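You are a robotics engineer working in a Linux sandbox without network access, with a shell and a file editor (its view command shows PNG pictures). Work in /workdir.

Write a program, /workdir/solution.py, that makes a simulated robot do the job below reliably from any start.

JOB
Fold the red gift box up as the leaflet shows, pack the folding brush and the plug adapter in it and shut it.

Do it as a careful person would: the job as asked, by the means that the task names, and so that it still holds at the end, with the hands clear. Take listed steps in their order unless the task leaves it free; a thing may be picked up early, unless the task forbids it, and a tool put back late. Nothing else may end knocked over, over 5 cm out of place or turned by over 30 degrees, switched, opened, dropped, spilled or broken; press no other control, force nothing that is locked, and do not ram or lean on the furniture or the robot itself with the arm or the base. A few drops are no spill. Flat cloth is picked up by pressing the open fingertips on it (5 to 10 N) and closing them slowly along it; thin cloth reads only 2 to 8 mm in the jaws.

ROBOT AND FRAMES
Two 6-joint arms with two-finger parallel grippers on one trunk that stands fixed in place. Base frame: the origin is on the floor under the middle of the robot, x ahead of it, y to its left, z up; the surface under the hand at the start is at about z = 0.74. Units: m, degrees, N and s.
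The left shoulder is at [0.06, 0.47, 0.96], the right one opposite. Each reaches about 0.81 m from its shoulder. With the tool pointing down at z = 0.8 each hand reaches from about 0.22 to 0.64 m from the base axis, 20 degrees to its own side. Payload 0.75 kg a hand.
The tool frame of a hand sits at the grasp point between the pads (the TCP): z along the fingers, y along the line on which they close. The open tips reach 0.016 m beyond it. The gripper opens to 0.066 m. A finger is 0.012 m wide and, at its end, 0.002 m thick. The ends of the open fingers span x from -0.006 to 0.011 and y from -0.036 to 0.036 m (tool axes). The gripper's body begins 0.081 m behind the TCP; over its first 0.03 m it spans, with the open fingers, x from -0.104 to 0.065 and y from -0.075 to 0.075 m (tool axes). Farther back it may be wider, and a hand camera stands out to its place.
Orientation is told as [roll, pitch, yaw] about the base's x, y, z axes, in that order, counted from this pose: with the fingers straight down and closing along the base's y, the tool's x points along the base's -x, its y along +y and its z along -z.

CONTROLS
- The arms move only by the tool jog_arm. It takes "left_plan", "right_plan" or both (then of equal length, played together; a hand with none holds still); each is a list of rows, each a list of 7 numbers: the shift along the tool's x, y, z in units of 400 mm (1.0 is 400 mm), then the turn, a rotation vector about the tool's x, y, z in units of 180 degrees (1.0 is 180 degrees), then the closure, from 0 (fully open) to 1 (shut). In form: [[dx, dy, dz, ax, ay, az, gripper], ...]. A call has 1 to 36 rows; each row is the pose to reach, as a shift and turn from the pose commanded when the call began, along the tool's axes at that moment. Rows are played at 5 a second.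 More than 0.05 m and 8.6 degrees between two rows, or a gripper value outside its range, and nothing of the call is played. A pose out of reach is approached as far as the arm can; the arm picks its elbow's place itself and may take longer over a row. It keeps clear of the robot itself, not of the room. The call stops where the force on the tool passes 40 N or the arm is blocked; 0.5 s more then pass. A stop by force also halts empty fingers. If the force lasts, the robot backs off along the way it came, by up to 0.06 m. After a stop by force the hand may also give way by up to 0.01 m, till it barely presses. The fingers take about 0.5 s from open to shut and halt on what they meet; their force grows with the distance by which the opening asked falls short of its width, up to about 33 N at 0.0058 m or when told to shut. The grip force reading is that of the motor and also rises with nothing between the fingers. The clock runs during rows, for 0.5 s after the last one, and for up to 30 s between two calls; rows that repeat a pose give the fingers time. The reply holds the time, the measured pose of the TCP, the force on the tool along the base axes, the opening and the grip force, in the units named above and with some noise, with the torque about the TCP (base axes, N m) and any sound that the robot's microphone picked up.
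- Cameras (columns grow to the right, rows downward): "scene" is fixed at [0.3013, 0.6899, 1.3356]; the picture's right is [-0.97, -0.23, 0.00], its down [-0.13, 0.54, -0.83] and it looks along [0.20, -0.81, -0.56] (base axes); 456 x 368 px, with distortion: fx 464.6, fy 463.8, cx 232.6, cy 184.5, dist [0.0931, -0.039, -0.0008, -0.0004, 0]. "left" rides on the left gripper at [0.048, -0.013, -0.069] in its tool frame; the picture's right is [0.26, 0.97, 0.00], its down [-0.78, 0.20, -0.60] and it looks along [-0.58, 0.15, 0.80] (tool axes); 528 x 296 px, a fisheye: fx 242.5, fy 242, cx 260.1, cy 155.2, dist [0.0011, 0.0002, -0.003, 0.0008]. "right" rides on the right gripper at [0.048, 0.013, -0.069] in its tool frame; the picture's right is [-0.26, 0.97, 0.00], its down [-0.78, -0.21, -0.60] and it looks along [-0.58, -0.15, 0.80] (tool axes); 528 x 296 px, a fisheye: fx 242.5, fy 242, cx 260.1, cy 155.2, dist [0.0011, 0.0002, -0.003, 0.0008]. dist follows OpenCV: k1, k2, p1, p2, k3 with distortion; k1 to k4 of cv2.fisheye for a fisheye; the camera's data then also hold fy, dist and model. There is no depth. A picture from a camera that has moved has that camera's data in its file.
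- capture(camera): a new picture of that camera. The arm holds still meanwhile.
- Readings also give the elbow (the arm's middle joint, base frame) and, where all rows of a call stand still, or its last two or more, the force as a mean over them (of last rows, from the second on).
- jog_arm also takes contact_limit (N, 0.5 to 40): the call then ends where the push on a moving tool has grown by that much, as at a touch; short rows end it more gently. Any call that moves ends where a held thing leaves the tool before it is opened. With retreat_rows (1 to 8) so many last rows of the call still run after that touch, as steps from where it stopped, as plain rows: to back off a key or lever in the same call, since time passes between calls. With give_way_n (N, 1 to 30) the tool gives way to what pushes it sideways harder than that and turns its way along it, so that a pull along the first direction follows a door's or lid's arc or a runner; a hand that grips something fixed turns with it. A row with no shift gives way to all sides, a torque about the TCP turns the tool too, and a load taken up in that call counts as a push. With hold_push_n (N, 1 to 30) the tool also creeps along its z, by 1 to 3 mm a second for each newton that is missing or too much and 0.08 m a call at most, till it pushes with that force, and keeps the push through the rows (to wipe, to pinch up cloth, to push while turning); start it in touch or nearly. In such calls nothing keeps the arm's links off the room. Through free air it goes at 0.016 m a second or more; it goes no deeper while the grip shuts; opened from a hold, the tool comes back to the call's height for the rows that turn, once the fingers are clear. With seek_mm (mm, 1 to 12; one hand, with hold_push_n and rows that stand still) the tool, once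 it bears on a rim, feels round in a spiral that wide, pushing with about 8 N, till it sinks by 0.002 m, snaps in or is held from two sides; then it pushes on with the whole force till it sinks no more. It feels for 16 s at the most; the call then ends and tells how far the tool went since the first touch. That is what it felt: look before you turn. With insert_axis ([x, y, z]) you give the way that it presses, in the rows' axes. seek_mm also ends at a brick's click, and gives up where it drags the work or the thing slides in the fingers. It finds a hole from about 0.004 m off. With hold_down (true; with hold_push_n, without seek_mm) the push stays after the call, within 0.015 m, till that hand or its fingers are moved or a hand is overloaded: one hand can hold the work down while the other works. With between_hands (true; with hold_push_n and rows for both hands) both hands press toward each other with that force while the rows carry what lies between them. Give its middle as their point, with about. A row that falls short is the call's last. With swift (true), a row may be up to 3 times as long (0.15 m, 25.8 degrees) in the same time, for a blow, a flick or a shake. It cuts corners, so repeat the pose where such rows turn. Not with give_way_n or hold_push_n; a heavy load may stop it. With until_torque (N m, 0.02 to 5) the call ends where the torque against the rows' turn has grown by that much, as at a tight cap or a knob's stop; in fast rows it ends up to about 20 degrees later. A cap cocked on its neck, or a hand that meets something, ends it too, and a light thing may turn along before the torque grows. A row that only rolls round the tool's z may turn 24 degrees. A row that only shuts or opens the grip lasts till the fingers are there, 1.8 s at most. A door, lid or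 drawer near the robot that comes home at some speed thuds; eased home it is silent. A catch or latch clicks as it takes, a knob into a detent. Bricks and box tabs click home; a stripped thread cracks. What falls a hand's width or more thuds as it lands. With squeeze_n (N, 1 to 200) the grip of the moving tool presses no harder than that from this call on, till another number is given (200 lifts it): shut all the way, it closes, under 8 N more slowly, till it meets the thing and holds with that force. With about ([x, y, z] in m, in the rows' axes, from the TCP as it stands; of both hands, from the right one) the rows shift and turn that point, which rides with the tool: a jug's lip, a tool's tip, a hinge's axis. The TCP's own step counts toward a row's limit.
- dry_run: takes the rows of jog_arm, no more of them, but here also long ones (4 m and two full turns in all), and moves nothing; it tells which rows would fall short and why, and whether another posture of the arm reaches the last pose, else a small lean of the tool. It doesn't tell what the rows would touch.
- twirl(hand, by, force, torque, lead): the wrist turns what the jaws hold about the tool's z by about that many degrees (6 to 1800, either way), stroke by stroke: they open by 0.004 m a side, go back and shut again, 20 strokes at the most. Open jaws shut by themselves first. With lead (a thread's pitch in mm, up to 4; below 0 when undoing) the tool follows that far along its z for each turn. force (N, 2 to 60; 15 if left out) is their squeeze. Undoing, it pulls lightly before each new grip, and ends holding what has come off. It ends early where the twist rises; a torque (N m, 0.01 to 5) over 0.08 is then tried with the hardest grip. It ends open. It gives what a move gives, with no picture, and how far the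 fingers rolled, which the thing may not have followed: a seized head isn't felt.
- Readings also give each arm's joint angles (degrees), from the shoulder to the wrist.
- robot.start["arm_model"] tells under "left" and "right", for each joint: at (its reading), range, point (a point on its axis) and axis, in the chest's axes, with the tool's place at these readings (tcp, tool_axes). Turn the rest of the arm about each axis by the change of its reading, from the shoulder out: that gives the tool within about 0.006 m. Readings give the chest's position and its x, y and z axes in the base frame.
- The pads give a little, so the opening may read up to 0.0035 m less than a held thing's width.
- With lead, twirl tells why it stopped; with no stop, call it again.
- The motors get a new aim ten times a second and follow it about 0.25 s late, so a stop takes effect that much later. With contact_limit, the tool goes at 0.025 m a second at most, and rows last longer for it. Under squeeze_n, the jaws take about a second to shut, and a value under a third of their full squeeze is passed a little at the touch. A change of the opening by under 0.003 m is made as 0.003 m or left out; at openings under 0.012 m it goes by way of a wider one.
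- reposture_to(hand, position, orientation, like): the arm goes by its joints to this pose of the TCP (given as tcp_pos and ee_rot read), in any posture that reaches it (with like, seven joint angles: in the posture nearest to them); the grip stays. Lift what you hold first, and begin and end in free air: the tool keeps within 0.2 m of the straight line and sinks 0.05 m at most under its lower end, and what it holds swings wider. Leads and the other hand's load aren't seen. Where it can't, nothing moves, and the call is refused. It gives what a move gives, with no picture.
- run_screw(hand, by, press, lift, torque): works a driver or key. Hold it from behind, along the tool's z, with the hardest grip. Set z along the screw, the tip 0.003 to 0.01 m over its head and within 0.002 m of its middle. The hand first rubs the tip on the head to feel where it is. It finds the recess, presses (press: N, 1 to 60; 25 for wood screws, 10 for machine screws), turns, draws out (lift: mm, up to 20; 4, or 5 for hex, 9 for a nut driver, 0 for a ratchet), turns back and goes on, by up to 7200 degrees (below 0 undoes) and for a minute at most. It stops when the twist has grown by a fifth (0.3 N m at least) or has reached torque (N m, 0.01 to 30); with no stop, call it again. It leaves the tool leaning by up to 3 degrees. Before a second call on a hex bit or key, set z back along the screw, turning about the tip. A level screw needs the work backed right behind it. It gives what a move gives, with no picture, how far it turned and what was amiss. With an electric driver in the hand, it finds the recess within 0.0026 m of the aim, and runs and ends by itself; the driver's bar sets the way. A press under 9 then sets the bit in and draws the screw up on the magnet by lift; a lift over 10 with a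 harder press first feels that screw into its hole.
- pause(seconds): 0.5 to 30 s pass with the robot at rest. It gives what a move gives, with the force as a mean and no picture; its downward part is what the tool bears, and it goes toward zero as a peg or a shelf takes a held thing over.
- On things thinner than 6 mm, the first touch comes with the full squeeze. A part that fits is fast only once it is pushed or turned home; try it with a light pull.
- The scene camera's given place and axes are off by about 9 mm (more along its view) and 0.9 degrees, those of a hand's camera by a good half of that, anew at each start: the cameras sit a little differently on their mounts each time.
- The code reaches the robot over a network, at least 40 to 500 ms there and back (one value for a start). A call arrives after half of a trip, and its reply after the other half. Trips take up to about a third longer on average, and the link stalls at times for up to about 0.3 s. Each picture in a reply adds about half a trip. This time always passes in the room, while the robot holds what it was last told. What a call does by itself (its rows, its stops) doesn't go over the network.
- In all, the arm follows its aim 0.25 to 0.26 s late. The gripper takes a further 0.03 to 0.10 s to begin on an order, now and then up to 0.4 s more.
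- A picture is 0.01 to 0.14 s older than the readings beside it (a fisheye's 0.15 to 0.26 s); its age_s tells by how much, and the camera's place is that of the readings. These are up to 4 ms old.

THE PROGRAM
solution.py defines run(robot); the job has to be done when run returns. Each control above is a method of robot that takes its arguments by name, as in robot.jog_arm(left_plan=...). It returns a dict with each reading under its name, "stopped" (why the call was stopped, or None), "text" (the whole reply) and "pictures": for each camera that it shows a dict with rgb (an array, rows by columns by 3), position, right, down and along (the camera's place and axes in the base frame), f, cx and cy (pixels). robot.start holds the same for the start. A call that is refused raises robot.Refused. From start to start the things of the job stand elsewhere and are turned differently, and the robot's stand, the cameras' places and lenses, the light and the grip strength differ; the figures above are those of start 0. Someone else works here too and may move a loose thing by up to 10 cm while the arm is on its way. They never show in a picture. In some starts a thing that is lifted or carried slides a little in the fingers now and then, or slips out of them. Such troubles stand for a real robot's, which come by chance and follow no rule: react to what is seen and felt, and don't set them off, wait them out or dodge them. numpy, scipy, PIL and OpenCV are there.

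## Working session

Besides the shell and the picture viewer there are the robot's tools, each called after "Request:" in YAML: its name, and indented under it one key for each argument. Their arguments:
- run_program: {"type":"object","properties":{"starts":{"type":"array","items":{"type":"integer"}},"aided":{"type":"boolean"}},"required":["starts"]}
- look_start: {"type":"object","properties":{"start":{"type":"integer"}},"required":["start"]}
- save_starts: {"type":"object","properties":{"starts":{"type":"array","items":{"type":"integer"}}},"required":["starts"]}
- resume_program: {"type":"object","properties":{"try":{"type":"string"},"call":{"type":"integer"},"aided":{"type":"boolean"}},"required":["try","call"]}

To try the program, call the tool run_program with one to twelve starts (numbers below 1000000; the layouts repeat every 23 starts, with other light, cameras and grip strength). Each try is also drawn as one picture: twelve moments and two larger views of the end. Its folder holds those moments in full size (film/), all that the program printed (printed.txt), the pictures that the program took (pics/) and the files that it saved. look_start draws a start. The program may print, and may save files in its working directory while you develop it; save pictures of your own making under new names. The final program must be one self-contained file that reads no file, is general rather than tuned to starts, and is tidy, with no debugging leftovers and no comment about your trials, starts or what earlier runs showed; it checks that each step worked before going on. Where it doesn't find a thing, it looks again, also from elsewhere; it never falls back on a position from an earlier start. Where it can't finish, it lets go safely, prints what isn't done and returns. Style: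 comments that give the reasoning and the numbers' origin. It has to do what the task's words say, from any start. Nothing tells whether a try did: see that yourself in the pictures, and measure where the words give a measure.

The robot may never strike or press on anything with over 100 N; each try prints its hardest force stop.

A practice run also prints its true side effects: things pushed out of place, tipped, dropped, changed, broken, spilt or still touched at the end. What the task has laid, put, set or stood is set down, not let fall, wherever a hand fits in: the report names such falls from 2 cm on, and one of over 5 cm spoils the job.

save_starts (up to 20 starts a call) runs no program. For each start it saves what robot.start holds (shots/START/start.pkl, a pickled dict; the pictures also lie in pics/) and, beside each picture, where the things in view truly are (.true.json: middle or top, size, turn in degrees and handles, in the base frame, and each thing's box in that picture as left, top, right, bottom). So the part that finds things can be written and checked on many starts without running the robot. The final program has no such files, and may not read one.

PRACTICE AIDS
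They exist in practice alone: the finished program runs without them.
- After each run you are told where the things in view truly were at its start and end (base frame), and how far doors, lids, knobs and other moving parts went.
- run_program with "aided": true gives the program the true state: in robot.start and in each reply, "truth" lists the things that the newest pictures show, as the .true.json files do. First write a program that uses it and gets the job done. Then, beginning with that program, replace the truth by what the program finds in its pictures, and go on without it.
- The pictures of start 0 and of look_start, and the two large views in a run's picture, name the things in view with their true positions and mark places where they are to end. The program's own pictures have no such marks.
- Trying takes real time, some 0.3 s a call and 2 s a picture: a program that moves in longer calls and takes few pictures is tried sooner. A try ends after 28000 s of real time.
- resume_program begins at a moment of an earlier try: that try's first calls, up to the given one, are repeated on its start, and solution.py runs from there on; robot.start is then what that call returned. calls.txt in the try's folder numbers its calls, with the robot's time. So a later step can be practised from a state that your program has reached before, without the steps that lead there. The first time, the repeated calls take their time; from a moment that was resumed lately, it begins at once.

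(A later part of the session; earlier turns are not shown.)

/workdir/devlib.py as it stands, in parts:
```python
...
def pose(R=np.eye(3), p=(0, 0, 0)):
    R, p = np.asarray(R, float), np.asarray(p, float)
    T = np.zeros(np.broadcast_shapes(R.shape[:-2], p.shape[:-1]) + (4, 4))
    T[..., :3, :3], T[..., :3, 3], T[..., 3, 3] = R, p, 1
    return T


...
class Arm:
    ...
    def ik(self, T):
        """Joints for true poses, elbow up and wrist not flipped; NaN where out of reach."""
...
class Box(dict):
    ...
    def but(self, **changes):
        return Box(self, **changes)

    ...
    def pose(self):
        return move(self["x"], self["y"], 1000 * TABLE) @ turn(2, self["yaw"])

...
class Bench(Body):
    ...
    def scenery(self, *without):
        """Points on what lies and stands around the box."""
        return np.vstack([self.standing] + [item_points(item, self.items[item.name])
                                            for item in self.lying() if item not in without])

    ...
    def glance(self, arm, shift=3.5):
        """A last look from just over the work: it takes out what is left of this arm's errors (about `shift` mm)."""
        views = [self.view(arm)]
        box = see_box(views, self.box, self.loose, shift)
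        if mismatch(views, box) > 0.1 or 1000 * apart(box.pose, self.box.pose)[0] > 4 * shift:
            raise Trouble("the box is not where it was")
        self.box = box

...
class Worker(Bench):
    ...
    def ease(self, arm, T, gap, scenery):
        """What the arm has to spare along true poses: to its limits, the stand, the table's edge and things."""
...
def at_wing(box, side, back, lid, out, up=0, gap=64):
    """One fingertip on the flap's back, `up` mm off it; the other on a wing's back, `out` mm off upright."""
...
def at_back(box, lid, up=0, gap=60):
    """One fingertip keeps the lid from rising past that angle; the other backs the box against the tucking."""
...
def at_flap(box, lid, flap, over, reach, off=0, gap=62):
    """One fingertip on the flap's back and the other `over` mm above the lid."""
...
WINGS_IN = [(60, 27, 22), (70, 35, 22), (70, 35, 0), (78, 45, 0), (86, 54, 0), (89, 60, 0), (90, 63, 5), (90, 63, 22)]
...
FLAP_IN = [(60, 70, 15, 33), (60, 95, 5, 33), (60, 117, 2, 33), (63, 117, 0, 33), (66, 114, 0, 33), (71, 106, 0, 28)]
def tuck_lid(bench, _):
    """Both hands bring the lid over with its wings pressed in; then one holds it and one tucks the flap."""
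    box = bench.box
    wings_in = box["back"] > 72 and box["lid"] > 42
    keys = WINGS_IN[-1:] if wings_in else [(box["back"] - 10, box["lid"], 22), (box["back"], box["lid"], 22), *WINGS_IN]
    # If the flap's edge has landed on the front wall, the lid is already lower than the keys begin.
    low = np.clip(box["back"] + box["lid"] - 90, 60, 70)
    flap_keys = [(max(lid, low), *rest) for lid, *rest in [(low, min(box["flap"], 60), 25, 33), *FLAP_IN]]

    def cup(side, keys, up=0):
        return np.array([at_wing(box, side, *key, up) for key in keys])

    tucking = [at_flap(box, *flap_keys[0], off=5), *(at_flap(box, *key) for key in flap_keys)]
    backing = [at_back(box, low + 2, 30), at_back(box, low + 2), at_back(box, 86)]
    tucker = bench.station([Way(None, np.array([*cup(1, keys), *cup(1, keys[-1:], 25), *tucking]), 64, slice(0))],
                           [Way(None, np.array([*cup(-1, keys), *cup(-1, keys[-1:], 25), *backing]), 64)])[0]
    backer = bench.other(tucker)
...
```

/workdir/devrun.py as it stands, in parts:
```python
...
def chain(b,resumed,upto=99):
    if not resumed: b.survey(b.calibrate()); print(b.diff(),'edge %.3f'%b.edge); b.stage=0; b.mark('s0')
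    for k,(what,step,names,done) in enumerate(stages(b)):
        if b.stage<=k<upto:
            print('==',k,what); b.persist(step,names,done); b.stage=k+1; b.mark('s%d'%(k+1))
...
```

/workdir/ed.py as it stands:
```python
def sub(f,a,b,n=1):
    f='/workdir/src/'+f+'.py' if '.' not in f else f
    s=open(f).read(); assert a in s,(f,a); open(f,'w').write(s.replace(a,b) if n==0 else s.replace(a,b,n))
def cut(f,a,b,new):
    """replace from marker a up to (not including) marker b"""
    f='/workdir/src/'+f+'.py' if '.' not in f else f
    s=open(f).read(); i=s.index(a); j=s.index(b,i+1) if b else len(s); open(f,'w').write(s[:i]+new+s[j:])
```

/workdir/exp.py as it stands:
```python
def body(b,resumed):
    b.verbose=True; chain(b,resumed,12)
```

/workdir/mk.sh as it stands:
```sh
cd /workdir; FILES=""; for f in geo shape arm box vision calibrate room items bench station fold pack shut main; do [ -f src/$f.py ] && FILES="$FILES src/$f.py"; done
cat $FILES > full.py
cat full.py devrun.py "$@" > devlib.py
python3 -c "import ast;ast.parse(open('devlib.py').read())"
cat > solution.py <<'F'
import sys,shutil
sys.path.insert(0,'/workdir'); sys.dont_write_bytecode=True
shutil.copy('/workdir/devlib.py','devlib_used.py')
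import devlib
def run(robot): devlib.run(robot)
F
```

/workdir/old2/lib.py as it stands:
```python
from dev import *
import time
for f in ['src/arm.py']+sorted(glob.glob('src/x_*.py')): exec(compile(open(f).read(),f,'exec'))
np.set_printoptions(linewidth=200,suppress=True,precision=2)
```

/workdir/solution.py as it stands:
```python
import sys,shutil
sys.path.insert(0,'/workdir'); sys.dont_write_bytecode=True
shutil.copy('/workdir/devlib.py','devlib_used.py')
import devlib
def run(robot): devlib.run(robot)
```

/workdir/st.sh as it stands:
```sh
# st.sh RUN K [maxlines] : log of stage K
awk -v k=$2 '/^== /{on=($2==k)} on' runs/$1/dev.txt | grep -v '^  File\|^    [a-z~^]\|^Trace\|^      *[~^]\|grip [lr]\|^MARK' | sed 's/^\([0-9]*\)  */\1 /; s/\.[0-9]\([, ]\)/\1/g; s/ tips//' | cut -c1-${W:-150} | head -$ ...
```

```bash
cd /workdir; cat > exp_r.py <<'E'
def body(b,resumed):
    b.verbose=True; b.stage=10; chain(b,resumed,12)
E
sh mk.sh exp_r.py; cp runs/107_start32/ck_s11_804.pkl resume.pkl
```

```text
(no output)
```

Request:
resume_program:
  try: "107_start32"
  call: 804
  aided: true

```text
start 32: the program ran to its end; ended at 1602 s after 12 calls; force stops 0; side effects: none; picture: runs/109_start32/film.png
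truly, at the start (base frame, m): red gift box middle [0.32, -0.137, 0.741], turned -17.0 degrees; folding brush middle [0.612, 0.048, 0.75], turned 28.0 degrees; red gift box inside top [0.321, -0.135, 0.743], turned -17.0 degrees; plug adapter middle [0.554, -0.162, 0.751], turned 149.0 degrees; red gift box right front ear middle [0.408, -0.261, 0.741], turned to -0.0 degrees (shut 90.0, open 0.0); red gift box wall top middle [0.283, -0.259, 0.741], turned to -0.0 degrees (shut 90.0, open 0.0); red gift box inner wall middle [0.274, -0.289, 0.741], turned to -0.0 degrees (shut 90.0, open 0.0); red gift box right side middle [0.435, -0.172, 0.741], turned to -0.0 degrees (shut 90.0, open 0.0); red gift box front wall middle [0.292, -0.228, 0.741], turned to -0.0 degrees (shut 90.0, open 0.0); lamp lens middle [0.437, 0.685, 0.753], turned -90.0 degrees; medium roller middle [0.509, 0.684, 0.771], turned -90.0 degrees; heat dial middle [0.437, 0.746, 0.748], turned -50.0 degrees; small roller middle [0.509, 0.746, 0.771], turned -90.0 degrees; air baffle middle [0.47, 0.585, 0.752], turned -90.0 degrees; small roller middle [0.437, 0.809, 0.771], turned -90.0 degrees; red gift box right back ear middle [0.462, -0.084, 0.741], turned to 0.0 degrees (shut 90.0, open 0.0)
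truly, at the end (base frame, m): red gift box left lid wing middle [0.381, -0.038, 0.803], turned to 88.1 degrees (shut 90.0, open 0.0); red gift box right lid wing middle [0.399, 0.137, 0.804], turned to 87.9 degrees (shut 90.0, open 0.0); red gift box lid middle [0.379, 0.05, 0.822], turned to 72.0 degrees (shut 90.0, open 0.0); red gift box right back ear middle [0.336, 0.117, 0.77], turned to 89.3 degrees (shut 90.0, open 0.0); red gift box left back ear middle [0.324, -0.007, 0.77], turned to 89.3 degrees (shut 90.0, open 0.0); red gift box left side middle [0.384, -0.042, 0.77], turned to 89.8 degrees (shut 90.0, open 0.0); red gift box right side middle [0.402, 0.14, 0.77], turned to 89.5 degrees (shut 90.0, open 0.0); red gift box back wall middle [0.325, 0.056, 0.77], turned to 85.6 degrees (shut 90.0, open 0.0); red gift box wall top middle [0.456, 0.043, 0.799], turned to 81.3 degrees (shut 90.0, open 0.0); red gift box inner wall middle [0.452, 0.043, 0.771], turned to 97.9 degrees (shut 90.0, open 0.0); short finger middle [0.465, 0.245, 0.76], turned -90.0 degrees; red gift box front wall middle [0.46, 0.042, 0.77], turned to 89.5 degrees (shut 90.0, open 0.0); long finger middle [0.465, 0.295, 0.766], turned -90.0 degrees; long finger middle [0.515, 0.245, 0.766], turned -90.0 degrees; short finger middle [0.515, 0.295, 0.76], turned -90.0 degrees; long finger middle [0.565, 0.245, 0.766], turned -90.0 degrees
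truly, parts that move: red gift box right front ear turns from 90 (shut) to 0 (open) degrees: -0 at the start, -0 to -0 on the way, -0 at the end; red gift box wall top turns from 90 (shut) to 0 (open) degrees: -0 at the start, -0 to 81.4 on the way, 81.3 at the end; red gift box inner wall turns from 90 (shut) to 0 (open) degrees: -0 at the start, -0 to 99 on the way, 97.9 at the end; red gift box right side turns from 90 (shut) to 0 (open) degrees: -0 at the start, -0 to 89.6 on the way, 89.5 at the end; red gift box front wall turns from 90 (shut) to 0 (open) degrees: -0 at the start, -0 to 89.7 on the way, 89.5 at the end; red gift box right back ear turns from 90 (shut) to 0 (open) degrees: 0 at the start, 0 to 90 on the way, 89.3 at the end; red gift box lid flap turns from 90 (shut) to 0 (open) degrees: 55 at the start, 54.9 to 96.7 on the way, 92.9 at the end; red gift box left lid wing turns from 90 (shut) to 0 (open) degrees: 71.4 at the start, 71.4 to 91.8 on the way, 88.1 at the end
```

```bash
cd /workdir; W=150 sh st.sh 109_start32 10 70 | tail -32; W=150 sh st.sh 109_start32 11 12
```

```text
== 10 tuck the wings and the flap in
Starting the step over: the box cannot be taken hold of to move it.
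806 look 0.004 0.004 (391 47 84.1) back=84 lid=74 flap=94 RW=90 LW=90 | err -2 -2 -0 LBE-4
Starting the step over: the box cannot be taken hold of to move it.
808 look 0.004 0.004 (391 47 84.1) back=84 lid=73 flap=94 RW=90 LW=90 | err -3 -2 -0 LBE-4
Starting the step over: the box cannot be taken hold of to move it.
810 look 0.004 0.004 (391 47 84.2) back=85 lid=73 flap=94 RW=90 LW=90 | err -2 -2 -0 
Starting the step over: the box cannot be taken hold of to move it.
812 look 0.003 0.003 (391 47 84.2) back=84 lid=73 flap=94 RW=90 LW=90 | err -2 -2 -0 
Starting the step over: the box cannot be taken hold of to move it.
814 look 0.003 0.003 (390 47 84.2) back=85 lid=73 flap=94 RW=90 LW=90 | err -3 -2 -0 LBE-4
Starting the step over: the box cannot be taken hold of to move it.
816 look 0.003 0.003 (390 47 84.1) back=85 lid=73 flap=94 RW=90 LW=90 | err -3 -2 -0 LBE-4
devlib.Trouble: it did not work with: lid
```

```bash
cd /workdir; cat > t7.py <<'E'
import pickle,sys,numpy as np
import devlib; from devlib import *
b=pickle.load(open('runs/107_start32/ck_s11_804.pkl','rb'))
box=b.box; print(box)
for low in (60,68):
    flap_keys=[(max(lid, low), *rest) for lid, *rest in [(low, min(box["flap"], 60), 25, 33), *FLAP_IN]]
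    tucking = np.array([at_flap(box, *flap_keys[0], off=5), *(at_flap(box, *key) for key in flap_keys)])
    backing = np.array([at_back(box, low+2, 30), at_back(box, low+2), at_back(box, 86)])
    cupl=np.array([at_wing(box,1,*k) for k in WINGS_IN]); cupr=np.array([at_wing(box,-1,*k) for k in WINGS_IN])
    sc=b.scenery()
    for x,y,yaw in [(391,47,84),(385,50,80),(385,50,90),(385,50,70),(410,50,80),(410,50,88),(360,50,85),(385,10,85),(385,80,85)]:
        F=box.but(x=x,y=y,yaw=yaw).pose
        L,R=b.arms
        print(low,(x,y,yaw),['%.0f'%b.ease(a,F@P,64,sc) for a,P in((L,tucking),(R,backing),(L,cupl),(R,cupr))],[np.degrees(a.ik(F@P))[[0,-1]].round().tolist() for a,P in ((L,tucking),(R,backing))] if x==391 else '')
E
python t7.py
```

```text
{'x': np.float64(390.5163405189263), 'y': np.float64(47.02357666194638), 'yaw': np.float64(84.09983946822736), 'right_side': np.float64(90.33494553401839), 'left_side': np.float64(91.12688768369992), 'right_front_ear': np.float64(86.36853311800769), 'right_back_ear': np.float64(87.90346135376488), 'left_front_ear': np.float64(88.98308098377048), 'left_back_ear': np.float64(83.36143192105371), 'front': np.float64(89.73914741907333), 'rim': 82, 'inner': 98, 'right_wing': np.float64(90.0), 'left_wing': np.float64(90.0), 'flap': np.float64(93.58428766157705), 'back': np.float64(84.52568641521515), 'lid': np.float64(73.39855584866112)}
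60 (391, 47, 84) ['17', '19', '14', '29'] [[[-32.0, 64.0, 38.0, -39.0, 88.0, -119.0], [-37.0, 51.0, 68.0, -37.0, 57.0, -105.0]], [[73.0, 44.0, 84.0, -60.0, 35.0, 27.0], [67.0, 49.0, 80.0, -43.0, 27.0, 12.0]]]
60 (385, 50, 80) ['14', '19', '15', '28'] 
60 (385, 50, 90) ['31', '14', '14', '20'] 
60 (385, 50, 70) ['-99', '15', '16', '16'] 
60 (410, 50, 80) ['-99', '22', '15', '27'] 
60 (410, 50, 88) ['16', '16', '15', '10'] 
60 (360, 50, 85) ['34', '3', '15', '31'] 
60 (385, 10, 85) ['7', '14', '30', '35'] 
60 (385, 80, 85) ['32', '21', '15', '17'] 
68 (391, 47, 84) ['-9', '19', '14', '29'] [[[-31.0, 76.0, 20.0, -43.0, 100.0, -126.0], [-37.0, 51.0, 68.0, -37.0, 57.0, -105.0]], [[71.0, 44.0, 83.0, -51.0, 33.0, 20.0], [67.0, 49.0, 80.0, -43.0, 27.0, 12.0]]]
68 (385, 50, 80) ['-99', '23', '15', '28'] 
68 (385, 50, 90) ['19', '14', '14', '20'] 
68 (385, 50, 70) ['-99', '20', '16', '16'] 
68 (410, 50, 80) ['-99', '22', '15', '27'] 
68 (410, 50, 88) ['-99', '16', '15', '10'] 
68 (360, 50, 85) ['22', '9', '15', '31'] 
68 (385, 10, 85) ['-99', '14', '30', '35'] 
68 (385, 80, 85) ['18', '22', '15', '17'] 
```

```bash
cd /workdir; python - <<'E'
from ed import *
sub('shut','''    low = np.clip(box["back"] + box["lid"] - 90, 60, 70)
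    flap_keys = [(max(lid, low), *rest) for lid, *rest in [(low, min(box["flap"], 60), 25, 33), *FLAP_IN]]
''','''    low, bent = np.clip(box["back"] + box["lid"] - 90, 60, 70), min(box["flap"], 88)
    flap_keys = [(low, bent, 25 if bent < 70 else 10, 33)]
    flap_keys += [(max(lid, low), flap, *rest) for lid, flap, *rest in FLAP_IN if flap > bent]
''')
E
sh mk.sh exp_r.py; cat > t7.py <<'E'
import pickle,sys,numpy as np
import devlib; from devlib import *
b=pickle.load(open('runs/107_start32/ck_s11_804.pkl','rb'))
box=b.box
for low,bent in ((60,55),(60,65),(60,75),(68,88),(70,88),(66,70)):
    flap_keys = [(low, bent, 25 if bent < 70 else 10, 33)]
    flap_keys += [(max(lid, low), flap, *rest) for lid, flap, *rest in FLAP_IN if flap > bent]
    tucking = np.array([at_flap(box, *flap_keys[0], off=5), *(at_flap(box, *key) for key in flap_keys)])
    sc=b.scenery(); L,R=b.arms
    print(low,bent,['%.0f'%b.ease(L,box.but(x=x,y=y,yaw=yaw).pose@tucking,64,sc) for x,y,yaw in [(391,47,84),(385,50,80),(410,50,82),(385,10,85),(400,25,82)]])
E
python t7.py
```

```text
60 55 ['22', '18', '6', '13', '0']
60 65 ['13', '8', '-99', '1', '-99']
60 75 ['42', '42', '35', '37', '32']
68 88 ['32', '29', '21', '25', '17']
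70 88 ['29', '26', '17', '21', '13']
66 70 ['36', '34', '27', '30', '24']
```

Request:
resume_program:
  try: "107_start32"
  call: 804
  aided: true

```text
start 32: the program ran to its end; ended at 1662 s after 35 calls; force stops 0; side effects: none; picture: runs/110_start32/film.png
truly, at the start (base frame, m): red gift box middle [0.32, -0.137, 0.741], turned -17.0 degrees; folding brush middle [0.612, 0.048, 0.75], turned 28.0 degrees; red gift box inside top [0.321, -0.135, 0.743], turned -17.0 degrees; plug adapter middle [0.554, -0.162, 0.751], turned 149.0 degrees; red gift box right front ear middle [0.408, -0.261, 0.741], turned to -0.0 degrees (shut 90.0, open 0.0); red gift box wall top middle [0.283, -0.259, 0.741], turned to -0.0 degrees (shut 90.0, open 0.0); red gift box inner wall middle [0.274, -0.289, 0.741], turned to -0.0 degrees (shut 90.0, open 0.0); red gift box right side middle [0.435, -0.172, 0.741], turned to -0.0 degrees (shut 90.0, open 0.0); red gift box front wall middle [0.292, -0.228, 0.741], turned to -0.0 degrees (shut 90.0, open 0.0); lamp lens middle [0.437, 0.685, 0.753], turned -90.0 degrees; medium roller middle [0.509, 0.684, 0.771], turned -90.0 degrees; heat dial middle [0.437, 0.746, 0.748], turned -50.0 degrees; small roller middle [0.509, 0.746, 0.771], turned -90.0 degrees; air baffle middle [0.47, 0.585, 0.752], turned -90.0 degrees; small roller middle [0.437, 0.809, 0.771], turned -90.0 degrees; red gift box right back ear middle [0.462, -0.084, 0.741], turned to 0.0 degrees (shut 90.0, open 0.0)
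truly, at the end (base frame, m): red gift box right back ear middle [0.335, 0.117, 0.77], turned to 89.5 degrees (shut 90.0, open 0.0); red gift box right lid wing middle [0.395, 0.14, 0.776], turned to 88.2 degrees (shut 90.0, open 0.0); red gift box left lid wing middle [0.387, -0.035, 0.776], turned to 88.2 degrees (shut 90.0, open 0.0); red gift box left back ear middle [0.329, -0.007, 0.77], turned to 89.5 degrees (shut 90.0, open 0.0); red gift box right side middle [0.4, 0.144, 0.77], turned to 89.5 degrees (shut 90.0, open 0.0); red gift box lid middle [0.388, 0.052, 0.797], turned to 93.5 degrees (shut 90.0, open 0.0); red gift box left side middle [0.391, -0.039, 0.77], turned to 89.7 degrees (shut 90.0, open 0.0); red gift box back wall middle [0.328, 0.055, 0.77], turned to 87.8 degrees (shut 90.0, open 0.0); red gift box wall top middle [0.459, 0.049, 0.799], turned to 81.3 degrees (shut 90.0, open 0.0); short finger middle [0.465, 0.245, 0.76], turned -90.0 degrees; red gift box inner wall middle [0.455, 0.049, 0.771], turned to 97.9 degrees (shut 90.0, open 0.0); red gift box front wall middle [0.462, 0.049, 0.77], turned to 89.6 degrees (shut 90.0, open 0.0); long finger middle [0.465, 0.295, 0.766], turned -90.0 degrees; long finger middle [0.515, 0.245, 0.766], turned -90.0 degrees; short finger middle [0.515, 0.295, 0.76], turned -90.0 degrees; long finger middle [0.565, 0.245, 0.766], turned -90.0 degrees
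truly, parts that move: red gift box right front ear turns from 90 (shut) to 0 (open) degrees: -0 at the start, -0 to -0 on the way, -0 at the end; red gift box wall top turns from 90 (shut) to 0 (open) degrees: -0 at the start, -0 to 81.3 on the way, 81.3 at the end; red gift box inner wall turns from 90 (shut) to 0 (open) degrees: -0 at the start, -0 to 97.9 on the way, 97.9 at the end; red gift box right side turns from 90 (shut) to 0 (open) degrees: -0 at the start, -0 to 89.5 on the way, 89.5 at the end; red gift box front wall turns from 90 (shut) to 0 (open) degrees: -0 at the start, -0 to 89.6 on the way, 89.6 at the end; red gift box right back ear turns from 90 (shut) to 0 (open) degrees: 0 at the start, 0 to 89.5 on the way, 89.5 at the end; red gift box left lid wing turns from 90 (shut) to 0 (open) degrees: 88.1 at the start, 88.1 to 88.2 on the way, 88.2 at the end; red gift box right lid wing turns from 90 (shut) to 0 (open) degrees: 87.9 at the start, 87.9 to 88.2 on the way, 88.2 at the end
```

```bash
cd /workdir; W=150 sh st.sh 110_start32 10 70 | tail -32; W=150 sh st.sh 110_start32 11 12
```

```text
== 10 tuck the wings and the flap in
804 station L None
808 glance r 0.039 0 0 0 
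809 r off 2,2,2 -35,75,47 -36,26,81 F -5,2,4 gap 59 (397 50 85.0) back=86 lid=72 flap~93 RW=88 LW=88
813 l off 0,1,1 16,7,96 14,-51,77 F -3,-10,-2 gap 62 (398 51 85.5) back=86 lid=72 flap~93 RW=88 LW=88
814 l off 3,-2,1 17,15,87 14,-44,75 F -2,-10,-2 gap 62 (395 53 87.5) back=86 lid=72 flap~93 RW=88 LW=88
815 l off 3,-1,2 17,17,86 14,-44,76 F -1,-9,2 gap 62 (395 53 87.6) back=86 lid=72 flap~93 RW=88 LW=88
816 l off 3,-0,-1 17,15,84 14,-45,74 F 4,3,5 gap 62 (395 53 87.5) back=86 lid=74 flap~93 RW=88 LW=88
817 l off 2,2,-2 17,13,81 13,-48,71 F 4,4,4 gap 62 (395 52 87.6) back=87 lid=75 flap~93 RW=88 LW=88
818 r off 2,0,0 -34,73,44 -37,23,77 F -2,1,1 gap 59 (395 52 87.5) back=88 lid=75 flap~93 RW=88 LW=88
819 l off -1,0,-0 14,1,117 11,-59,108 F -1,-1,-4 gap 62 (395 52 87.5) back=87 lid=75 flap~93 RW=88 LW=88
820 l off 0,-1,0 33,-5,152 30,-66,143 F -0,-1,-4 gap 62 (395 52 87.5) back=87 lid=75 flap~93 RW=88 LW=88
821 r off 2,1,2 -34,73,38 -36,20,67 F -5,3,5 gap 60 (395 52 87.5) back=87 lid=86 flap~93 RW=88 LW=88
822 r off 0,-0,1 -34,95,82 -37,42,111 F 6,-1,-3 gap 59 (395 52 87.6) back=87 lid=86 flap~93 RW=88 LW=88
828 look 0.001 0.001 0.001 (393 50 87.2) back=87 lid=86 flap=96 RW=90 LW=90 | err -3 -1 -0 LBE-4
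== 11 press the lid flush
828 station L 150
832 glance l 0.001 -0 0 -0 
834 l off 1,2,-2 -0,-33,59 -0,-33,59 F 2,4,3 gap 0 (396 52 87.3) back=88 lid=94 flap=86 RW=88 LW=88
835 l off -1,-0,-1 8,-42,98 8,-42,98 F 0,-1,-3 gap 0 (396 52 87.4) back=88 lid=94 flap=86 RW=88 LW=88
839 look 0.001 0.001 0.001 (393 51 87.1) back=87 lid=94 flap=90 RW=90 LW=90 | err -2 -1 -0 LBE-4
```

```bash
cd /workdir; python - <<'E'
from ed import *
sub('shut','(low, bent, 25 if bent < 70 else 10, 33)','(low, bent, np.interp(bent, (55, 70), (25, 12)), 33)')
E
sh mk.sh exp.py; for d in runs/0[89]?_start* runs/10?_start*; do [ -f $d/dev.txt ] && grep -q "is not where it was" $d/dev.txt && { echo $d $(grep -E "find|not where" $d/dev.txt | sed 's/Starting the step over: the//; s/is not where it was//; s/find//' | tr -s ' ' | tr '\n' ';'| cut -c1-260); }; done; wc -l m1.txt; cat mc.py | head -50
```

```text
runs/081_start8 box .; fold 0.83 [572.1 -25.4]; fold 0.88 [571.5 -26.4]; fold 0.74 [534.2 -53.8]; fold 0.87 [533.4 -56.1]; fold 0.08 [454. -86.6]; fold 0.18 [464.4 -80.5]; fold 0.59 [494.3 -70. ]; fold 0.72 [494. -70.3]; fold 0.83 [544.6 -44.8]; folding brush .; fold 0.77 [5
runs/086_start0 fold 0.74 [599.1 68.3]; plug 0.61 [ 497.5 -228.2]; box .; box .; fold 0.85 [603.2 72.7]; fold 0.91 [601.3 72.5]; fold 0.78 [560.4 84.9]; fold 0.90 [556.9 86.8]; fold 0.68 [285. 31.1]; plug 0.65 [ 497.3 -229.7]; plug 0.56 [ 499. -231.9]; plug 0.70 [ 525. -227.
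runs/086_start2 fold 0.72 [560.1 -29.4]; plug 0.53 [ 552.9 -269.8]; box .; box .;
runs/089_start11 fold 0.72 [582.8 53.4]; plug 0.53 [ 589.4 -217.4]; fold 0.79 [583.4 54.3]; fold 0.87 [582.1 56.9]; fold 0.78 [559.4 92.8]; fold 0.88 [485. 104.2]; folding brush .; fold 0.56 [456.4 91.3]; fold 0.77 [460.4 93.5]; folding brush .; fold 0.71 [459.8 94. ]; fold 0
runs/089_start7 fold 0.64 [ 469.3 -132.7]; plug 0.54 [578.1 -70.8]; fold 0.78 [ 469.4 -131.6]; fold 0.83 [ 503.6 -209.8]; folding brush .; fold 0.70 [ 504. -208.]; fold 0.39 [ 507.9 -208.8]; fold 0.80 [ 532.9 -205.2]; fold 0.41 [ 535.7 -206.6]; fold 0.54 [305.4 -34.5]; plug
runs/094_start15 fold 0.69 [604.6 95.2]; plug 0.52 [624. -44.]; fold 0.85 [607.1 97.8]; fold 0.80 [606.9 97.6]; fold 0.75 [591.8 125.4]; fold 0.93 [592.9 125.8]; fold 0.51 [380.8 -5.2]; plug 0.53 [623. -46.]; plug 0.30 [609.8 -66.2]; plug 0.42 [694.3 -93.2]; plug 0.45 [704.2
runs/094_start17 fold 0.68 [616. 160.]; plug 0.47 [ 612.4 -146.1]; fold 0.73 [617.3 162. ]; fold 0.83 [619.4 157. ]; fold 0.78 [591.3 185.9]; fold 0.82 [591.1 182.1]; fold 0.75 [408. 5.]; plug 0.57 [ 611.3 -146.8]; plug 0.69 [632.5 -70.1]; plug adapter .; plug 0.66 [630.1 -71
runs/099_start16 fold 0.78 [595.4 82.7]; plug 0.51 [ 541. -183.8]; fold 0.73 [595. 84.7]; fold 0.83 [596.3 83.1]; fold 0.81 [549.8 104.4]; fold 0.77 [552. 104.]; fold 0.76 [306. 29.]; plug 0.51 [ 545.9 -187.7]; plug 0.50 [ 546.7 -181.7]; plug 0.61 [268.8 -19. ]; plug 0.63 [26
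runs/106_start26 fold 0.70 [614.4 120.3]; plug 0.72 [ 584.4 -157. ]; fold 0.79 [615. 121.2]; fold 0.51 [618.2 119.7]; fold 0.82 [599.8 147. ]; fold 0.88 [601. 147.8]; fold 0.75 [328.6 -0.3]; plug 0.74 [ 584.6 -156.8]; plug 0.74 [ 614.4 -115.9]; plug adapter .; plug 0.74 [ 615
runs/106_start33 fold 0.76 [584.4 59.3]; plug 0.65 [ 605.9 -227.3]; fold 0.77 [585.3 58.9]; fold 0.46 [589.5 61.9]; fold 0.86 [515.5 32.6]; fold 0.94 [467.5 38.7]; folding brush .; fold 0.88 [465.3 39.5]; fold 0.86 [467.7 39.1]; fold 0.72 [302.9 54.5]; plug 0.71 [ 606.4 -228.
runs/107_start30 fold 0.66 [ 469.4 -131.1]; plug 0.80 [578.7 -72.8]; fold 0.77 [ 468.6 -132.3]; fold 0.78 [ 468. -133.6]; fold 0.80 [ 511.8 -209.3]; fold 0.78 [ 511.3 -211.6]; fold 0.34 [308.3 -23.3]; fold 0.54 [308.3 -23.3]; plug 0.76 [577.7 -73.6]; plug 0.37 [574.5 -82.6];
runs/107_start35 fold 0.67 [543.6 22.4]; plug 0.77 [504.8 -96.2]; plug 0.78 [506. -97.3]; plug 0.67 [505.3 -97.7]; fold 0.84 [544.3 23.4]; fold 0.72 [548.2 21.6]; fold 0.85 [528.2 50.1]; fold 0.89 [527.7 51.5]; fold 0.75 [283.3 8.6]; plug 0.66 [ 573.6 -120.8]; plug 0.71 [ 545
runs/107_start37 fold 0.72 [581.1 -11.2]; plug 0.68 [ 661.5 -226.6]; fold 0.77 [581.4 -13.7]; fold 0.75 [570.6 61. ]; folding brush .; fold 0.67 [570.8 56.1]; fold 0.74 [568.8 53.4]; fold 0.76 [545.2 101.3]; fold 0.93 [548.8 102.9]; fold 0.59 [362.8 -10.9]; plug 0.73 [ 661.1
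138 m1.txt
from fake import *
import fake,copy
def upto(n,k):
    b=FakeBench(n); b.overview()
    for name,step,names,done in stages(b)[:k]:
        while todo:=[k for k in names if not done(k)]: step(b,todo); b.look()
    return b
def rest(b,k0,k1):
    CUR[0]=b; b.out=[]
    for name,step,names,done in stages(b)[k0:k1]:
        b.out.append('|'); b.failures=0
        while todo:=[k for k in names if not done(k)]:
            try: step(b,todo)
            except Trouble as e:
                b.out.append('{%s @%s}'%(e,'/'.join(f.name for f in traceback.extract_tb(e.__traceback__)[2:]))); b.back_off(); b.failures+=1
                if b.failures>2: return False
            b.look()
    return True
def displace(b,rng):
    for it in ITEMS:
        D=distance_map(with_box(b,b.scenery(it)))
        for _ in range(200):
            a=rng.uniform(0,6.283); r=rng.uniform(40,100); T=move(r*np.cos(a),r*np.sin(a),0)@b.items[it.name]@turn(2,rng.uniform(-30,30))
            P=item_points(it,T)
            if D[cells_of(P)].min()>8 and P[:,1].min()>b.edge+.01 and P[:,0].max()<.73 and T[0,3]<.70: b.items[it.name]=T; break
if __name__=='__main__':
  for n in map(int,sys.argv[1:]):
    b0=upto(n,8)
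    for s in range(5,11):
        b=copy.deepcopy(b0); displace(b,np.random.default_rng(100*n+s)); t=time.time()
        pos=' '.join('%.0f,%.0f,%.0f'%(*T[:2,3]*1000,np.degrees(np.arctan2(T[1,0],T[0,0]))) for T in b.items.values())
        ok=rest(b,8,9); print(n,s,'ok' if ok else 'FAIL','%ds'%(time.time()-t),pos,''.join(b.out),flush=True)
```

```bash
cd /workdir; cat src/pack.py
```

```text
# ----------------------------------------------------------------- packing

# The items lie side by side, clear of where the wings and the flap come down. The fingers
# widen upward: at the back they pass between the ears, and at the front they have to lean
# off the wall, so the adapter is set down on one edge.
SLOTS = {BRUSH.name: [move(0, 38, CARD)],
         ADAPTER.name: [move(x, -17, CARD + 2) @ turn(0, -8) for x in (-30, 30)]}
FLOOR = mm(-82, -49), mm(82, 68)   # corners of the floor's part that the wings and the flap leave free


def grasp(lean, roll, spin, skew=0):
    """The hand across an item, in its frame, with the lowest fingertip corner 4 mm over the table."""
    up = 4 + 6 * np.abs(np.sin(np.radians(lean))) + 28 * np.abs(np.sin(np.radians(roll)))
    return (turn(2, skew) @ move(-5 * np.tan(np.radians(lean)), 0, up) @ turn(1, lean) @ turn(0, roll)
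            @ turn(2, spin) @ DOWN @ FINGERTIP)


def off_table(G):
    return G[apply(G, np.vstack(BLOCK_POINTS))[..., 2].min(1) > 0.008]


def grasp_table(*ranges):
    """Grasps from the most upright and square on."""
    lean, roll, spin, skew = np.array(list(product(*ranges))).T
    order = np.argsort(np.abs(lean) + 2 * np.abs(roll) + 2 * np.abs(skew), kind="stable")
    return off_table(grasp(lean, roll, spin, skew)[order])


# The first fit between the box's walls; the others reach farther and do for sliding an item nearer.
NEAT_GRASPS = grasp_table(range(-30, 31, 5), (-6, 0, 6), (0, 180), (0,))
FAR_GRASPS = grasp_table(range(-50, 51, 5), (-12, -6, 0, 6, 12), (0, 180), range(-30, 31, 10))


def down_onto(T):
    return np.stack([move(0, 0, 45) @ T, T], -3)


def reachable(arm, T, grasps, things, spare, most):
    """The numbers of the first few grasps that the arm can make on an item at T."""
    # At full stretch the joints change fast, and the last look may yet move the aim outward by 5 mm.
    farther = turn(2, arm.heading(T[:3, 3]))[:3, 0] * 0.005
    joints, stretched = (arm.ik(down_onto(S @ grasps)) for S in (T, pose(p=farther) @ T))
    return list(islice((k for k in np.flatnonzero((arm.slack(joints) > spare) & (arm.slack(stretched) > 3))
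                        if arm.clearance(joints[k], 66, things).min() > 3), most))


def near(T, distance):
    return np.linalg.norm(CELLS - T[:3, 3], axis=-1) < distance


def lies_well(bench, name):
    """Whether an item is in the box and in nothing's way: the brush has to leave the adapter its room."""
    if name not in bench.boxed:
        return False
    points = item_points(KINDS[name][0], bench.boxed[name])[:, :2]
    return np.all((points > FLOOR[0]) & (points < FLOOR[1])) and (ADAPTER.name in bench.boxed or points[:, 1].min() > 0.008)


def packed(bench, name):
    """One that has fallen into the box is taken up and set down anew, unless that fails time and again."""
    return lies_well(bench, name) and (name in bench.laid or bench.failures > 3)


def unbox(bench, item):
    """From now on the box stays where it is, and an item in it is treated like one on the table."""
    if item.name in bench.boxed:
        bench.items[item.name] = bench.box.pose @ bench.boxed.pop(item.name)


def locate(bench, item):
    """Find an item, from close by where it last was and then all over the table. Gives it as it lies."""
    unbox(bench, item)
    last, found, views = bench.items.get(item.name), None, []
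    if last is not None:
        for arm in sorted(bench.arms, key=lambda arm: np.linalg.norm(last[:3, 3] - arm.shoulder)):
            bench.aim_camera(arm, last[:3, 3], distance=250, slope=22)
            views.append(bench.view(arm))
            if found := bench.note_item(item, views, near(last, 0.15)):
                break
    for x in (580, 430, 290, 650):
        found = found or bench.note_item(item, bench.sweep(x))
    if not found:
        raise Trouble(f"the {item.name} was not found")
    T = inv(bench.box.pose) @ bench.items[item.name]
    if np.all(np.abs(T[:2, 3]) < mm(88, 62)):
        bench.boxed[item.name] = move(0, 0, CARD) @ T
        del bench.items[item.name]
    return found


def close_in(bench, arm, item, G, gap):
    """Bring the hand down to an item, after a last look from just above it. Gives the item's pose."""
    T = bench.items[item.name]
    bench.clear_for(arm, down_onto(T @ G), gap)
    bench.reach(arm, down_onto(T @ G)[0], 66)
    arm.busy = True
    seen, score = find_item(item, [bench.view(arm)], near(T, 0.13))
    seen = min(seen, seen @ turn(2, 180), key=lambda S: apart(S, T)[1])
    seen[2, 3] = T[2, 3]
    # From so close an item may be hard to make out; if search after search finds it there, that counts for more.
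    if apart(seen, T)[0] < 0.014 and apart(seen, T)[1] < 15:
        T = seen if score > item.least else T
    elif score > item.least or bench.failures < 3:
        raise Trouble(f"the {item.name} is not where it was")
    bench.go(arm, *down_onto(T @ G), gap=gap, hold=1)
    return T


def take(bench, arm, item, G, gap, askew):
    """Grip an item. `askew` is by how much (mm) it may be wider in the fingers than it is."""
    bench.items[item.name] = close_in(bench, arm, item, G, gap)
    if not -5 < bench.grip(arm, arm.goal, 25) - item.size[1] < askew:
        raise Trouble(f"the {item.name} was not gripped by its sides")
    arm.load = inv(G) @ move(0, 0, item.size[2] / 2), np.array([item.reach, item.size[1] / 2, item.size[2] / 2])
    bench.laid.discard(item.name)
    return bench.items.pop(item.name)


def carry(bench, arm, item, G, origin, goal, move_there, play):
    """Bring the held item to `goal` and open by `play`; if the way fails with it still in the hand, put it back."""
    try:
        move_there()
    except Trouble:
        goal = arm.now @ inv(G)
        goal[2, 3] = TABLE
        if arm.gap > item.size[1] - 6:
            goal = origin
            bench.reach(arm, down_onto(goal @ G)[0])
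            bench.go(arm, goal @ G, hold=1)
        else:
            bench.fallen.add(item.name)
        raise
    finally:
        bench.items[item.name], arm.load = goal, None
    bench.release(arm, min(arm.gap + play, 66))


def with_box(bench, things):
    return np.vstack([things, apply(bench.box.pose, bench.box.points())])


def low_distance(points):
    """The distance map of what is low enough to be in a sliding thing's way."""
    return distance_map(points[points[:, 2] < TABLE + 0.07])


def plan_slide(bench, item, things, wanted, grasps=FAR_GRASPS, turns=range(-80, 81, 20)):
    """An arm, its grasp and the item's path over the table to the nearest place that is wanted; or None."""
    T, distance = bench.items[item.name], low_distance(things)

    def margin(T):
        points = item_points(item, T)
        return min(distance[cells_of(points)].min(), 1000 * (points[..., 1].min() - bench.edge) - 20)

    offers = [(arm, grasps[k]) for arm in bench.arms for k in reachable(arm, T, grasps, things, 3, 12)]
    moves = sorted(product(range(30, 200, 20), range(0, 360, 20), turns), key=lambda m: m[0] + abs(m[2]))
    for far, heading, turned in moves * bool(offers):
        goal = pose(p=turn(2, heading)[:3, 0] * far / 1000) @ T @ turn(2, turned)
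        path = polyline([T, goal], 0.012, 4)
        if margin(goal) > 20 and margin(path) > min(margin(T), 10) - 2 and wanted(goal):
            for arm, G in offers:
                q = arm.ik(np.array([*path, move(0, 0, 45) @ goal]) @ G)
                if arm.slack(q) > 3 and arm.clearance(q, 66, things).min() > 3:
                    return arm, G, path


def slide(bench, item, arm, G, path):
    """Move an item along the table between the fingers."""
    bench.clear_for(arm, path @ G, 66)
    carry(bench, arm, item, G, take(bench, arm, item, G, 66, 22), path[-1],
          lambda: bench.go(arm, *move(0, 0, 3) @ path[1:] @ G, path[-1] @ G, hold=1), 30)
    bench.leave(arm, down_onto(path[-1] @ G)[0])


def drag(bench, item, arm, G, path):
    """Draw an item along the table with the fingertips on its top."""
    close_in(bench, arm, item, G, 16)
    bench.go(arm, arm.goal, push=7, hold=1)
    bench.items[item.name] = path[-1]
    bench.go(arm, *path[1:] @ G, push=2 * unit((path[-1] - path[0])[:3, 3]) - 7 * Z, hold=1)
    bench.leave(arm, down_onto(path[-1] @ G)[0])


def make_room(bench, options):
    """Slide an item out of the way that keeps the box from a good place. Tells whether that could be done."""
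    lying = bench.lying()
    for group in [[item] for item in lying[::-1]] + [lying] * (len(lying) > 1):
        places = bench.better_place(options, bench.scenery(*group))
        if not places:
            continue
        way = bench.plan(places[-1], options, bench.scenery(*group)).way
        swept = np.vstack([*apply(polyline([bench.box.pose, *places], 0.012, 3), bench.box.points()),
                           *apply(places[-1] @ way.poses, hand_points(way.gap))])
        distance = low_distance(swept)
        for item in group:
            def room(T):
                return distance[cells_of(item_points(item, T))].min()

            if room(bench.items[item.name]) < 20:
                item = locate(bench, item)
                if plan := plan_slide(bench, item, with_box(bench, bench.scenery(item)), lambda T: room(T) > 30):
                    slide(bench, item, *plan)
                    return True
    return False


def fits_in(bench, item):
    """A test of whether the hand's poses in the box's frame are clear of its walls and, nearly, of the other item."""
    card = raised(bench.box)
    others = np.vstack([card] + [item_points(other, bench.boxed[other.name]) for other in ITEMS
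                                 if other.name in bench.boxed and other.name != item.name])
    return lambda poses, gap: hand_distance(poses, gap, card).min() > 3 and hand_distance(poses, gap, others).min() > -3


def fitting_grasps(bench, item):
    """The grasps with which the item fits into a slot, each with its ways down there."""
    fits, fitting = fits_in(bench, item), []
    for G in NEAT_GRASPS:
        # The way down is nearer to the box's middle than the slot is.
        ways = [move(0, -200 * slot[1, 3] * np.array([1, 1, 0]), [80, 30, 0]) @ slot @ turn(2, flip) @ G
                for slot, flip in product(SLOTS[item.name], (0, 180))]
        fitting.append((G, [poses for poses in ways if fits(poses, item.size[1] + 6)]))
    return [(G, ways) for G, ways in fitting if ways]


def presses_on(item, tilts, places=(0,)):
    """The nearly shut fingertips on the item's top, at places along it that are shares of its length."""
    return off_table(np.array([pressing((place * item.size[0], 0, item.size[2]), heading, tilt, spin, 16)
                               for place, tilt, heading, spin in product(places, tilts, range(0, 360, 15), (0, 180))]))


def clear_box_of(bench, item, arm, G, path):
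    """Move the box out of the way of an item's slide."""
    q, card = arm.ik(down_onto(path[::2] @ G).reshape(-1, 4, 4)), bench.box.points()[::2]
    distance = distance_map(item_points(item, path).reshape(-1, 3))

    def suits(_, frame):
        points = apply(frame, card)
        return distance[cells_of(points)].min() > 30 and arm.clearance(q, 66, points).min() > 10

    bench.station([Way(None, np.array([move(0, 0, 80) @ turn(2, spin) @ DOWN]), 66, suits=suits) for spin in (0, 180)])


def fetch(bench, item, fitting):
    """Slide an item to where one of the fitting grasps can be made; if it is too far to be gripped, drag it nearer."""
    neat, around = np.reshape([G for G, _ in fitting[:22]], (-1, 4, 4)), bench.scenery(item)
    presses = presses_on(item, (20, 30, 40, 50, 60), (0, -0.3, 0.3))
    for means, later, spare, how in ((slide, neat, 14, ()), (drag, FAR_GRASPS, 12, (presses, [0]))):
        for things in (with_box(bench, around), around):
            def wanted(T):
                return any(reachable(arm, T, later, things, spare, 1) for arm in bench.arms)

            if plan := plan_slide(bench, item, things, wanted, *how):
                if things is around:
                    clear_box_of(bench, item, *plan)
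                return means(bench, item, *plan)
    raise Trouble(f"the {item.name} lies where no hand can move it")


def packing_ways(bench, item, fitting):
    """Ways to lower the item into one of its slots, with grasps that an arm can make where it lies."""
    T, card, ways = bench.items[item.name], raised(bench.box), []
    grasps = np.reshape([G for G, _ in fitting], (-1, 4, 4))
    for arm in bench.arms:
        offers = []
        for k in reachable(arm, T, grasps, bench.scenery(item), ENOUGH, 14):
            def suits(by, frame, arm=arm, q=arm.ik(down_onto(T @ grasps[k]))):
                return by is arm and arm.clearance(q, 66, apply(frame, card)).min() > 3

            offers += [Way((grasps[k], poses), poses, item.size[1] + 6, suits=suits) for poses in fitting[k][1]]
        ways += offers[:20]
    return ways


def repacking_ways(bench, item, fitting):
    """The same for an item that has fallen into the box and lies badly there."""
    T, fits, gap = bench.boxed[item.name], fits_in(bench, item), item.size[1] + 10
    return [Way((G, poses), np.array([*down_onto(T @ G), *poses]), gap)
            for G, ways in fitting if fits(down_onto(T @ G), np.array([66, gap])) for poses in ways][:40]


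def centre(bench, item):
    """Draw an item in the box off the walls, so that the fingers fit round it."""
    T, fits = bench.boxed[item.name], fits_in(bench, item)
    goal = T.copy()
    goal[:2, 3] = mm(0, -12 * (len(bench.boxed) > 1)) - T[:2, 0] * (item.reach - item.size[0] / 2) / 2000
    path = polyline([T, goal], 0.008, 4)
    ways = [Way(G, np.array([*down_onto(T @ G), *down_onto(goal @ G)[::-1]]), 16) for G in presses_on(item, (5, 15))]
    arm, G, _ = bench.station([way for way in ways if fits(way.poses, np.array([66, 16, 16, 16]))])
    unbox(bench, item)
    drag(bench, item, arm, G, bench.box.pose @ path)
    bench.look()


def pack_item(bench, names):
    for _ in range(4):
        item = locate(bench, KINDS[names[0]][0])
        if packed(bench, item.name):
            return
        fitting, boxed = fitting_grasps(bench, item), item.name in bench.boxed
        if ways := (repacking_ways if boxed else packing_ways)(bench, item, fitting):
            break
        if boxed:
            centre(bench, item)
        else:
            fetch(bench, item, fitting)
    else:
        raise Trouble(f"the {item.name} could not be brought within reach")
    arm, (G, poses), _ = bench.station(ways)
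    unbox(bench, item)
    poses, origin = bench.box.pose @ poses, take(bench, arm, item, G, item.size[1] + 10 if boxed else 66, 5)

    def move_there():
        bench.go(arm, move(0, 0, 20) @ arm.goal)
        bench.reach(arm, poses[0])
        if arm.gap < item.size[1] - 6:
            raise Trouble(f"the {item.name} slipped out")
        bench.go(arm, *poses[1:], hold=1)
        if arm.now[2, 3] - arm.goal[2, 3] > 0.011:
            raise Trouble(f"the {item.name} did not get down to the floor")

    carry(bench, arm, item, G, origin, poses[-1] @ inv(G), move_there, 6)
    bench.laid.add(item.name)
    bench.leave(arm, move(0, 0, 80) @ arm.goal)
    # Setting one down may have shifted the other.
    for other in ITEMS:
        if other.name == item.name or other.name in bench.boxed:
            locate(bench, other)
```

```bash
cd /workdir; cat t5.py | head -30; cat fake.py | head -70
```

```text
from mc import *
def case(n,s):
    b=upto(n,8); displace(b,np.random.default_rng(100*n+s)); CUR[0]=b; return b
_r=Bench.route
def route(s,arm,goal,gap,least=8):
    w=_r(s,arm,goal,gap,least)
    if not w and least==3:
        things=s.things(arm)
        for nm,T,g in (('from',arm.goal,arm.gap),('to',goal,gap)):
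            print(nm,T[:3,3]*1000,T[:3,2],np.degrees(arm.ik(T)))
            for back, up in ((0, 0), (0, 50), (50, 0), (50, 50), (0, 110), (90, 0), (60, 110), (0, 170)):
                end = move(0, 0, up) @ T @ move(0, 0, -back)
                q = arm.ik(polyline([T, end], 0.015, 5)); print('   ',back,up,'%.0f'%arm.slack(q[1:]),arm.clearance(q,g,things).round(0))
        raise SystemExit
    return w
if __name__=='__main__':
  Bench.route=route
  for n,s in((4,3),(17,1),(22,2)):
    b=case(n,s); print(n,s,b.box['x'],b.box['y'],b.box['yaw'])
    try: rest(b,8,9)
    except SystemExit: pass
# kinematic stand-in: perfect tracking, no physics, no pictures
from lib import *
import traceback
CUR=[None]
class Rb:
    def __init__(s,st): s.start=st
class FakeBench(Worker):
    def __init__(s,n):
        super().__init__(Rb(start(n))); CUR[0]=s; s.n=n; s.box=box_true(truth(n)); s.items={it.name:true_item(n,it) for it in ITEMS}; s.out=[]; s.rows=0; s.shifts=0
        s.edge=EDGE[n]/1000; x0=.452 if n in(1,3,4,5,6,14,15,17,19,20,22) else .404; y0=s.edge+.51
        H=np.zeros(CELLS.shape[:2]); x,y=CELLS[...,0]-x0,CELLS[...,1]-y0
        H[(x>.048)&(x<.2)&(y>.016)&(y<.11)]=.055; H[(x>.072)&(y>.14)]=.12; s.standing=standing_points(H); s.reply={'text':'click','stopped':None,'time_s':1}; s.low=(99,99)
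    def together(s,tracks,hold=0,**o):
        for arm,J,gap,push in tracks:
            if np.isnan(J).any(): raise Trouble('NaN')
            if gap is not None: arm.gap=float(np.ravel(gap)[-1]); arm.closure=closure_for(arm.gap)
            s.low=(min(s.low[0],arm.slack(np.array(J))),min(s.low[1],arm.off_stand(np.array(J),arm.gap).min()))
            arm.q=arm.aim=J[-1]
        s.rows+=len(J)+hold
    def sync(s,arm,q): pass
    def view(s,arm=None): return None
    def look(s): s.overview(); s.loose={}
    def glance(s,arm,*a): pass
    def anchor(s,*a): pass
    def expect(s,**k):
        f=sys._getframe(1)
        if f.f_code.co_name=='stroke' and 'top' in f.f_locals: k={n:s.box[n]+25 for n in k}
        super().expect(**k)
    def note_item(s,it,*a): return it
    def grip(s,arm,T,sq,push=0,least=4):
        f=sys._getframe(1); n=f.f_code.co_name; s.go(arm,T)
        arm.gap=f.f_locals['span']+f.f_locals['inset'] if n=='stand_up' and least!=4 else dict(press_home=8.6,take=39,crease_lid=9).get(n,2.2); arm.closure=1
        if n=='press_home': s.clicks+=2
        return arm.gap
    def shift_box(s,goal,sc):
        super().shift_box(goal,sc); s.shifts+=1; s.out.append('(%.0f,%.0f,%.0f)'%(s.box['x'],s.box['y'],s.box['yaw']))
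    def station(s,*a):
        r=super().station(*a); s.out.append(r[0].hand[0].upper()); return r
    def park(s,arm): s.out.append('p'); super().park(arm)
def find_item(it,v,al): return CUR[0].items[it.name].copy(),1
_f=slide
def slide(b,it,*a):
    b.out.append('~'+it.name[0]); r=_f(b,it,*a); b.out.append('%.0f,%.0f~'%tuple(b.items[it.name][:2,3]*1000)); return r
_d=drag
def drag(b,it,*a):
    b.out.append('DRAG'); _d(b,it,*a); b.out.append('%.0f,%.0f~'%tuple(b.items[it.name][:2,3]*1000))
import lib; lib.find_item=find_item; lib.slide=slide; lib.drag=drag
EDGE=[-352,-252,-352,-300,-252,-304,-252,-300,-352,-304,-400,-304,-304,-352,-304,-252,-352,-252,-404,-352,-252,-300,-252]
if __name__=='__main__':
  for n in map(int,sys.argv[1:]):
    b=FakeBench(n); t=time.time(); b.overview()
    for name,step,names,done in stages(b):
        b.out.append('|'+step.__name__[:1]+step.__name__.split('_')[1][:2])
        try:
            while todo:=[k for k in names if not done(k)]: step(b,todo); b.look()
        except Trouble as e: b.out.append('FAIL %s @%s'%(e,'/'.join(f.name for f in traceback.extract_tb(e.__traceback__)[1:]))); break
        if b.low[0]<1 or b.low[1]<0: b.out.append('LOW%.0f/%.0f'%b.low)
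        b.low=(99,99)
    print(n,'%ds'%(time.time()-t),'shifts',b.shifts,'rows',b.rows,''.join(b.out),flush=True)
```

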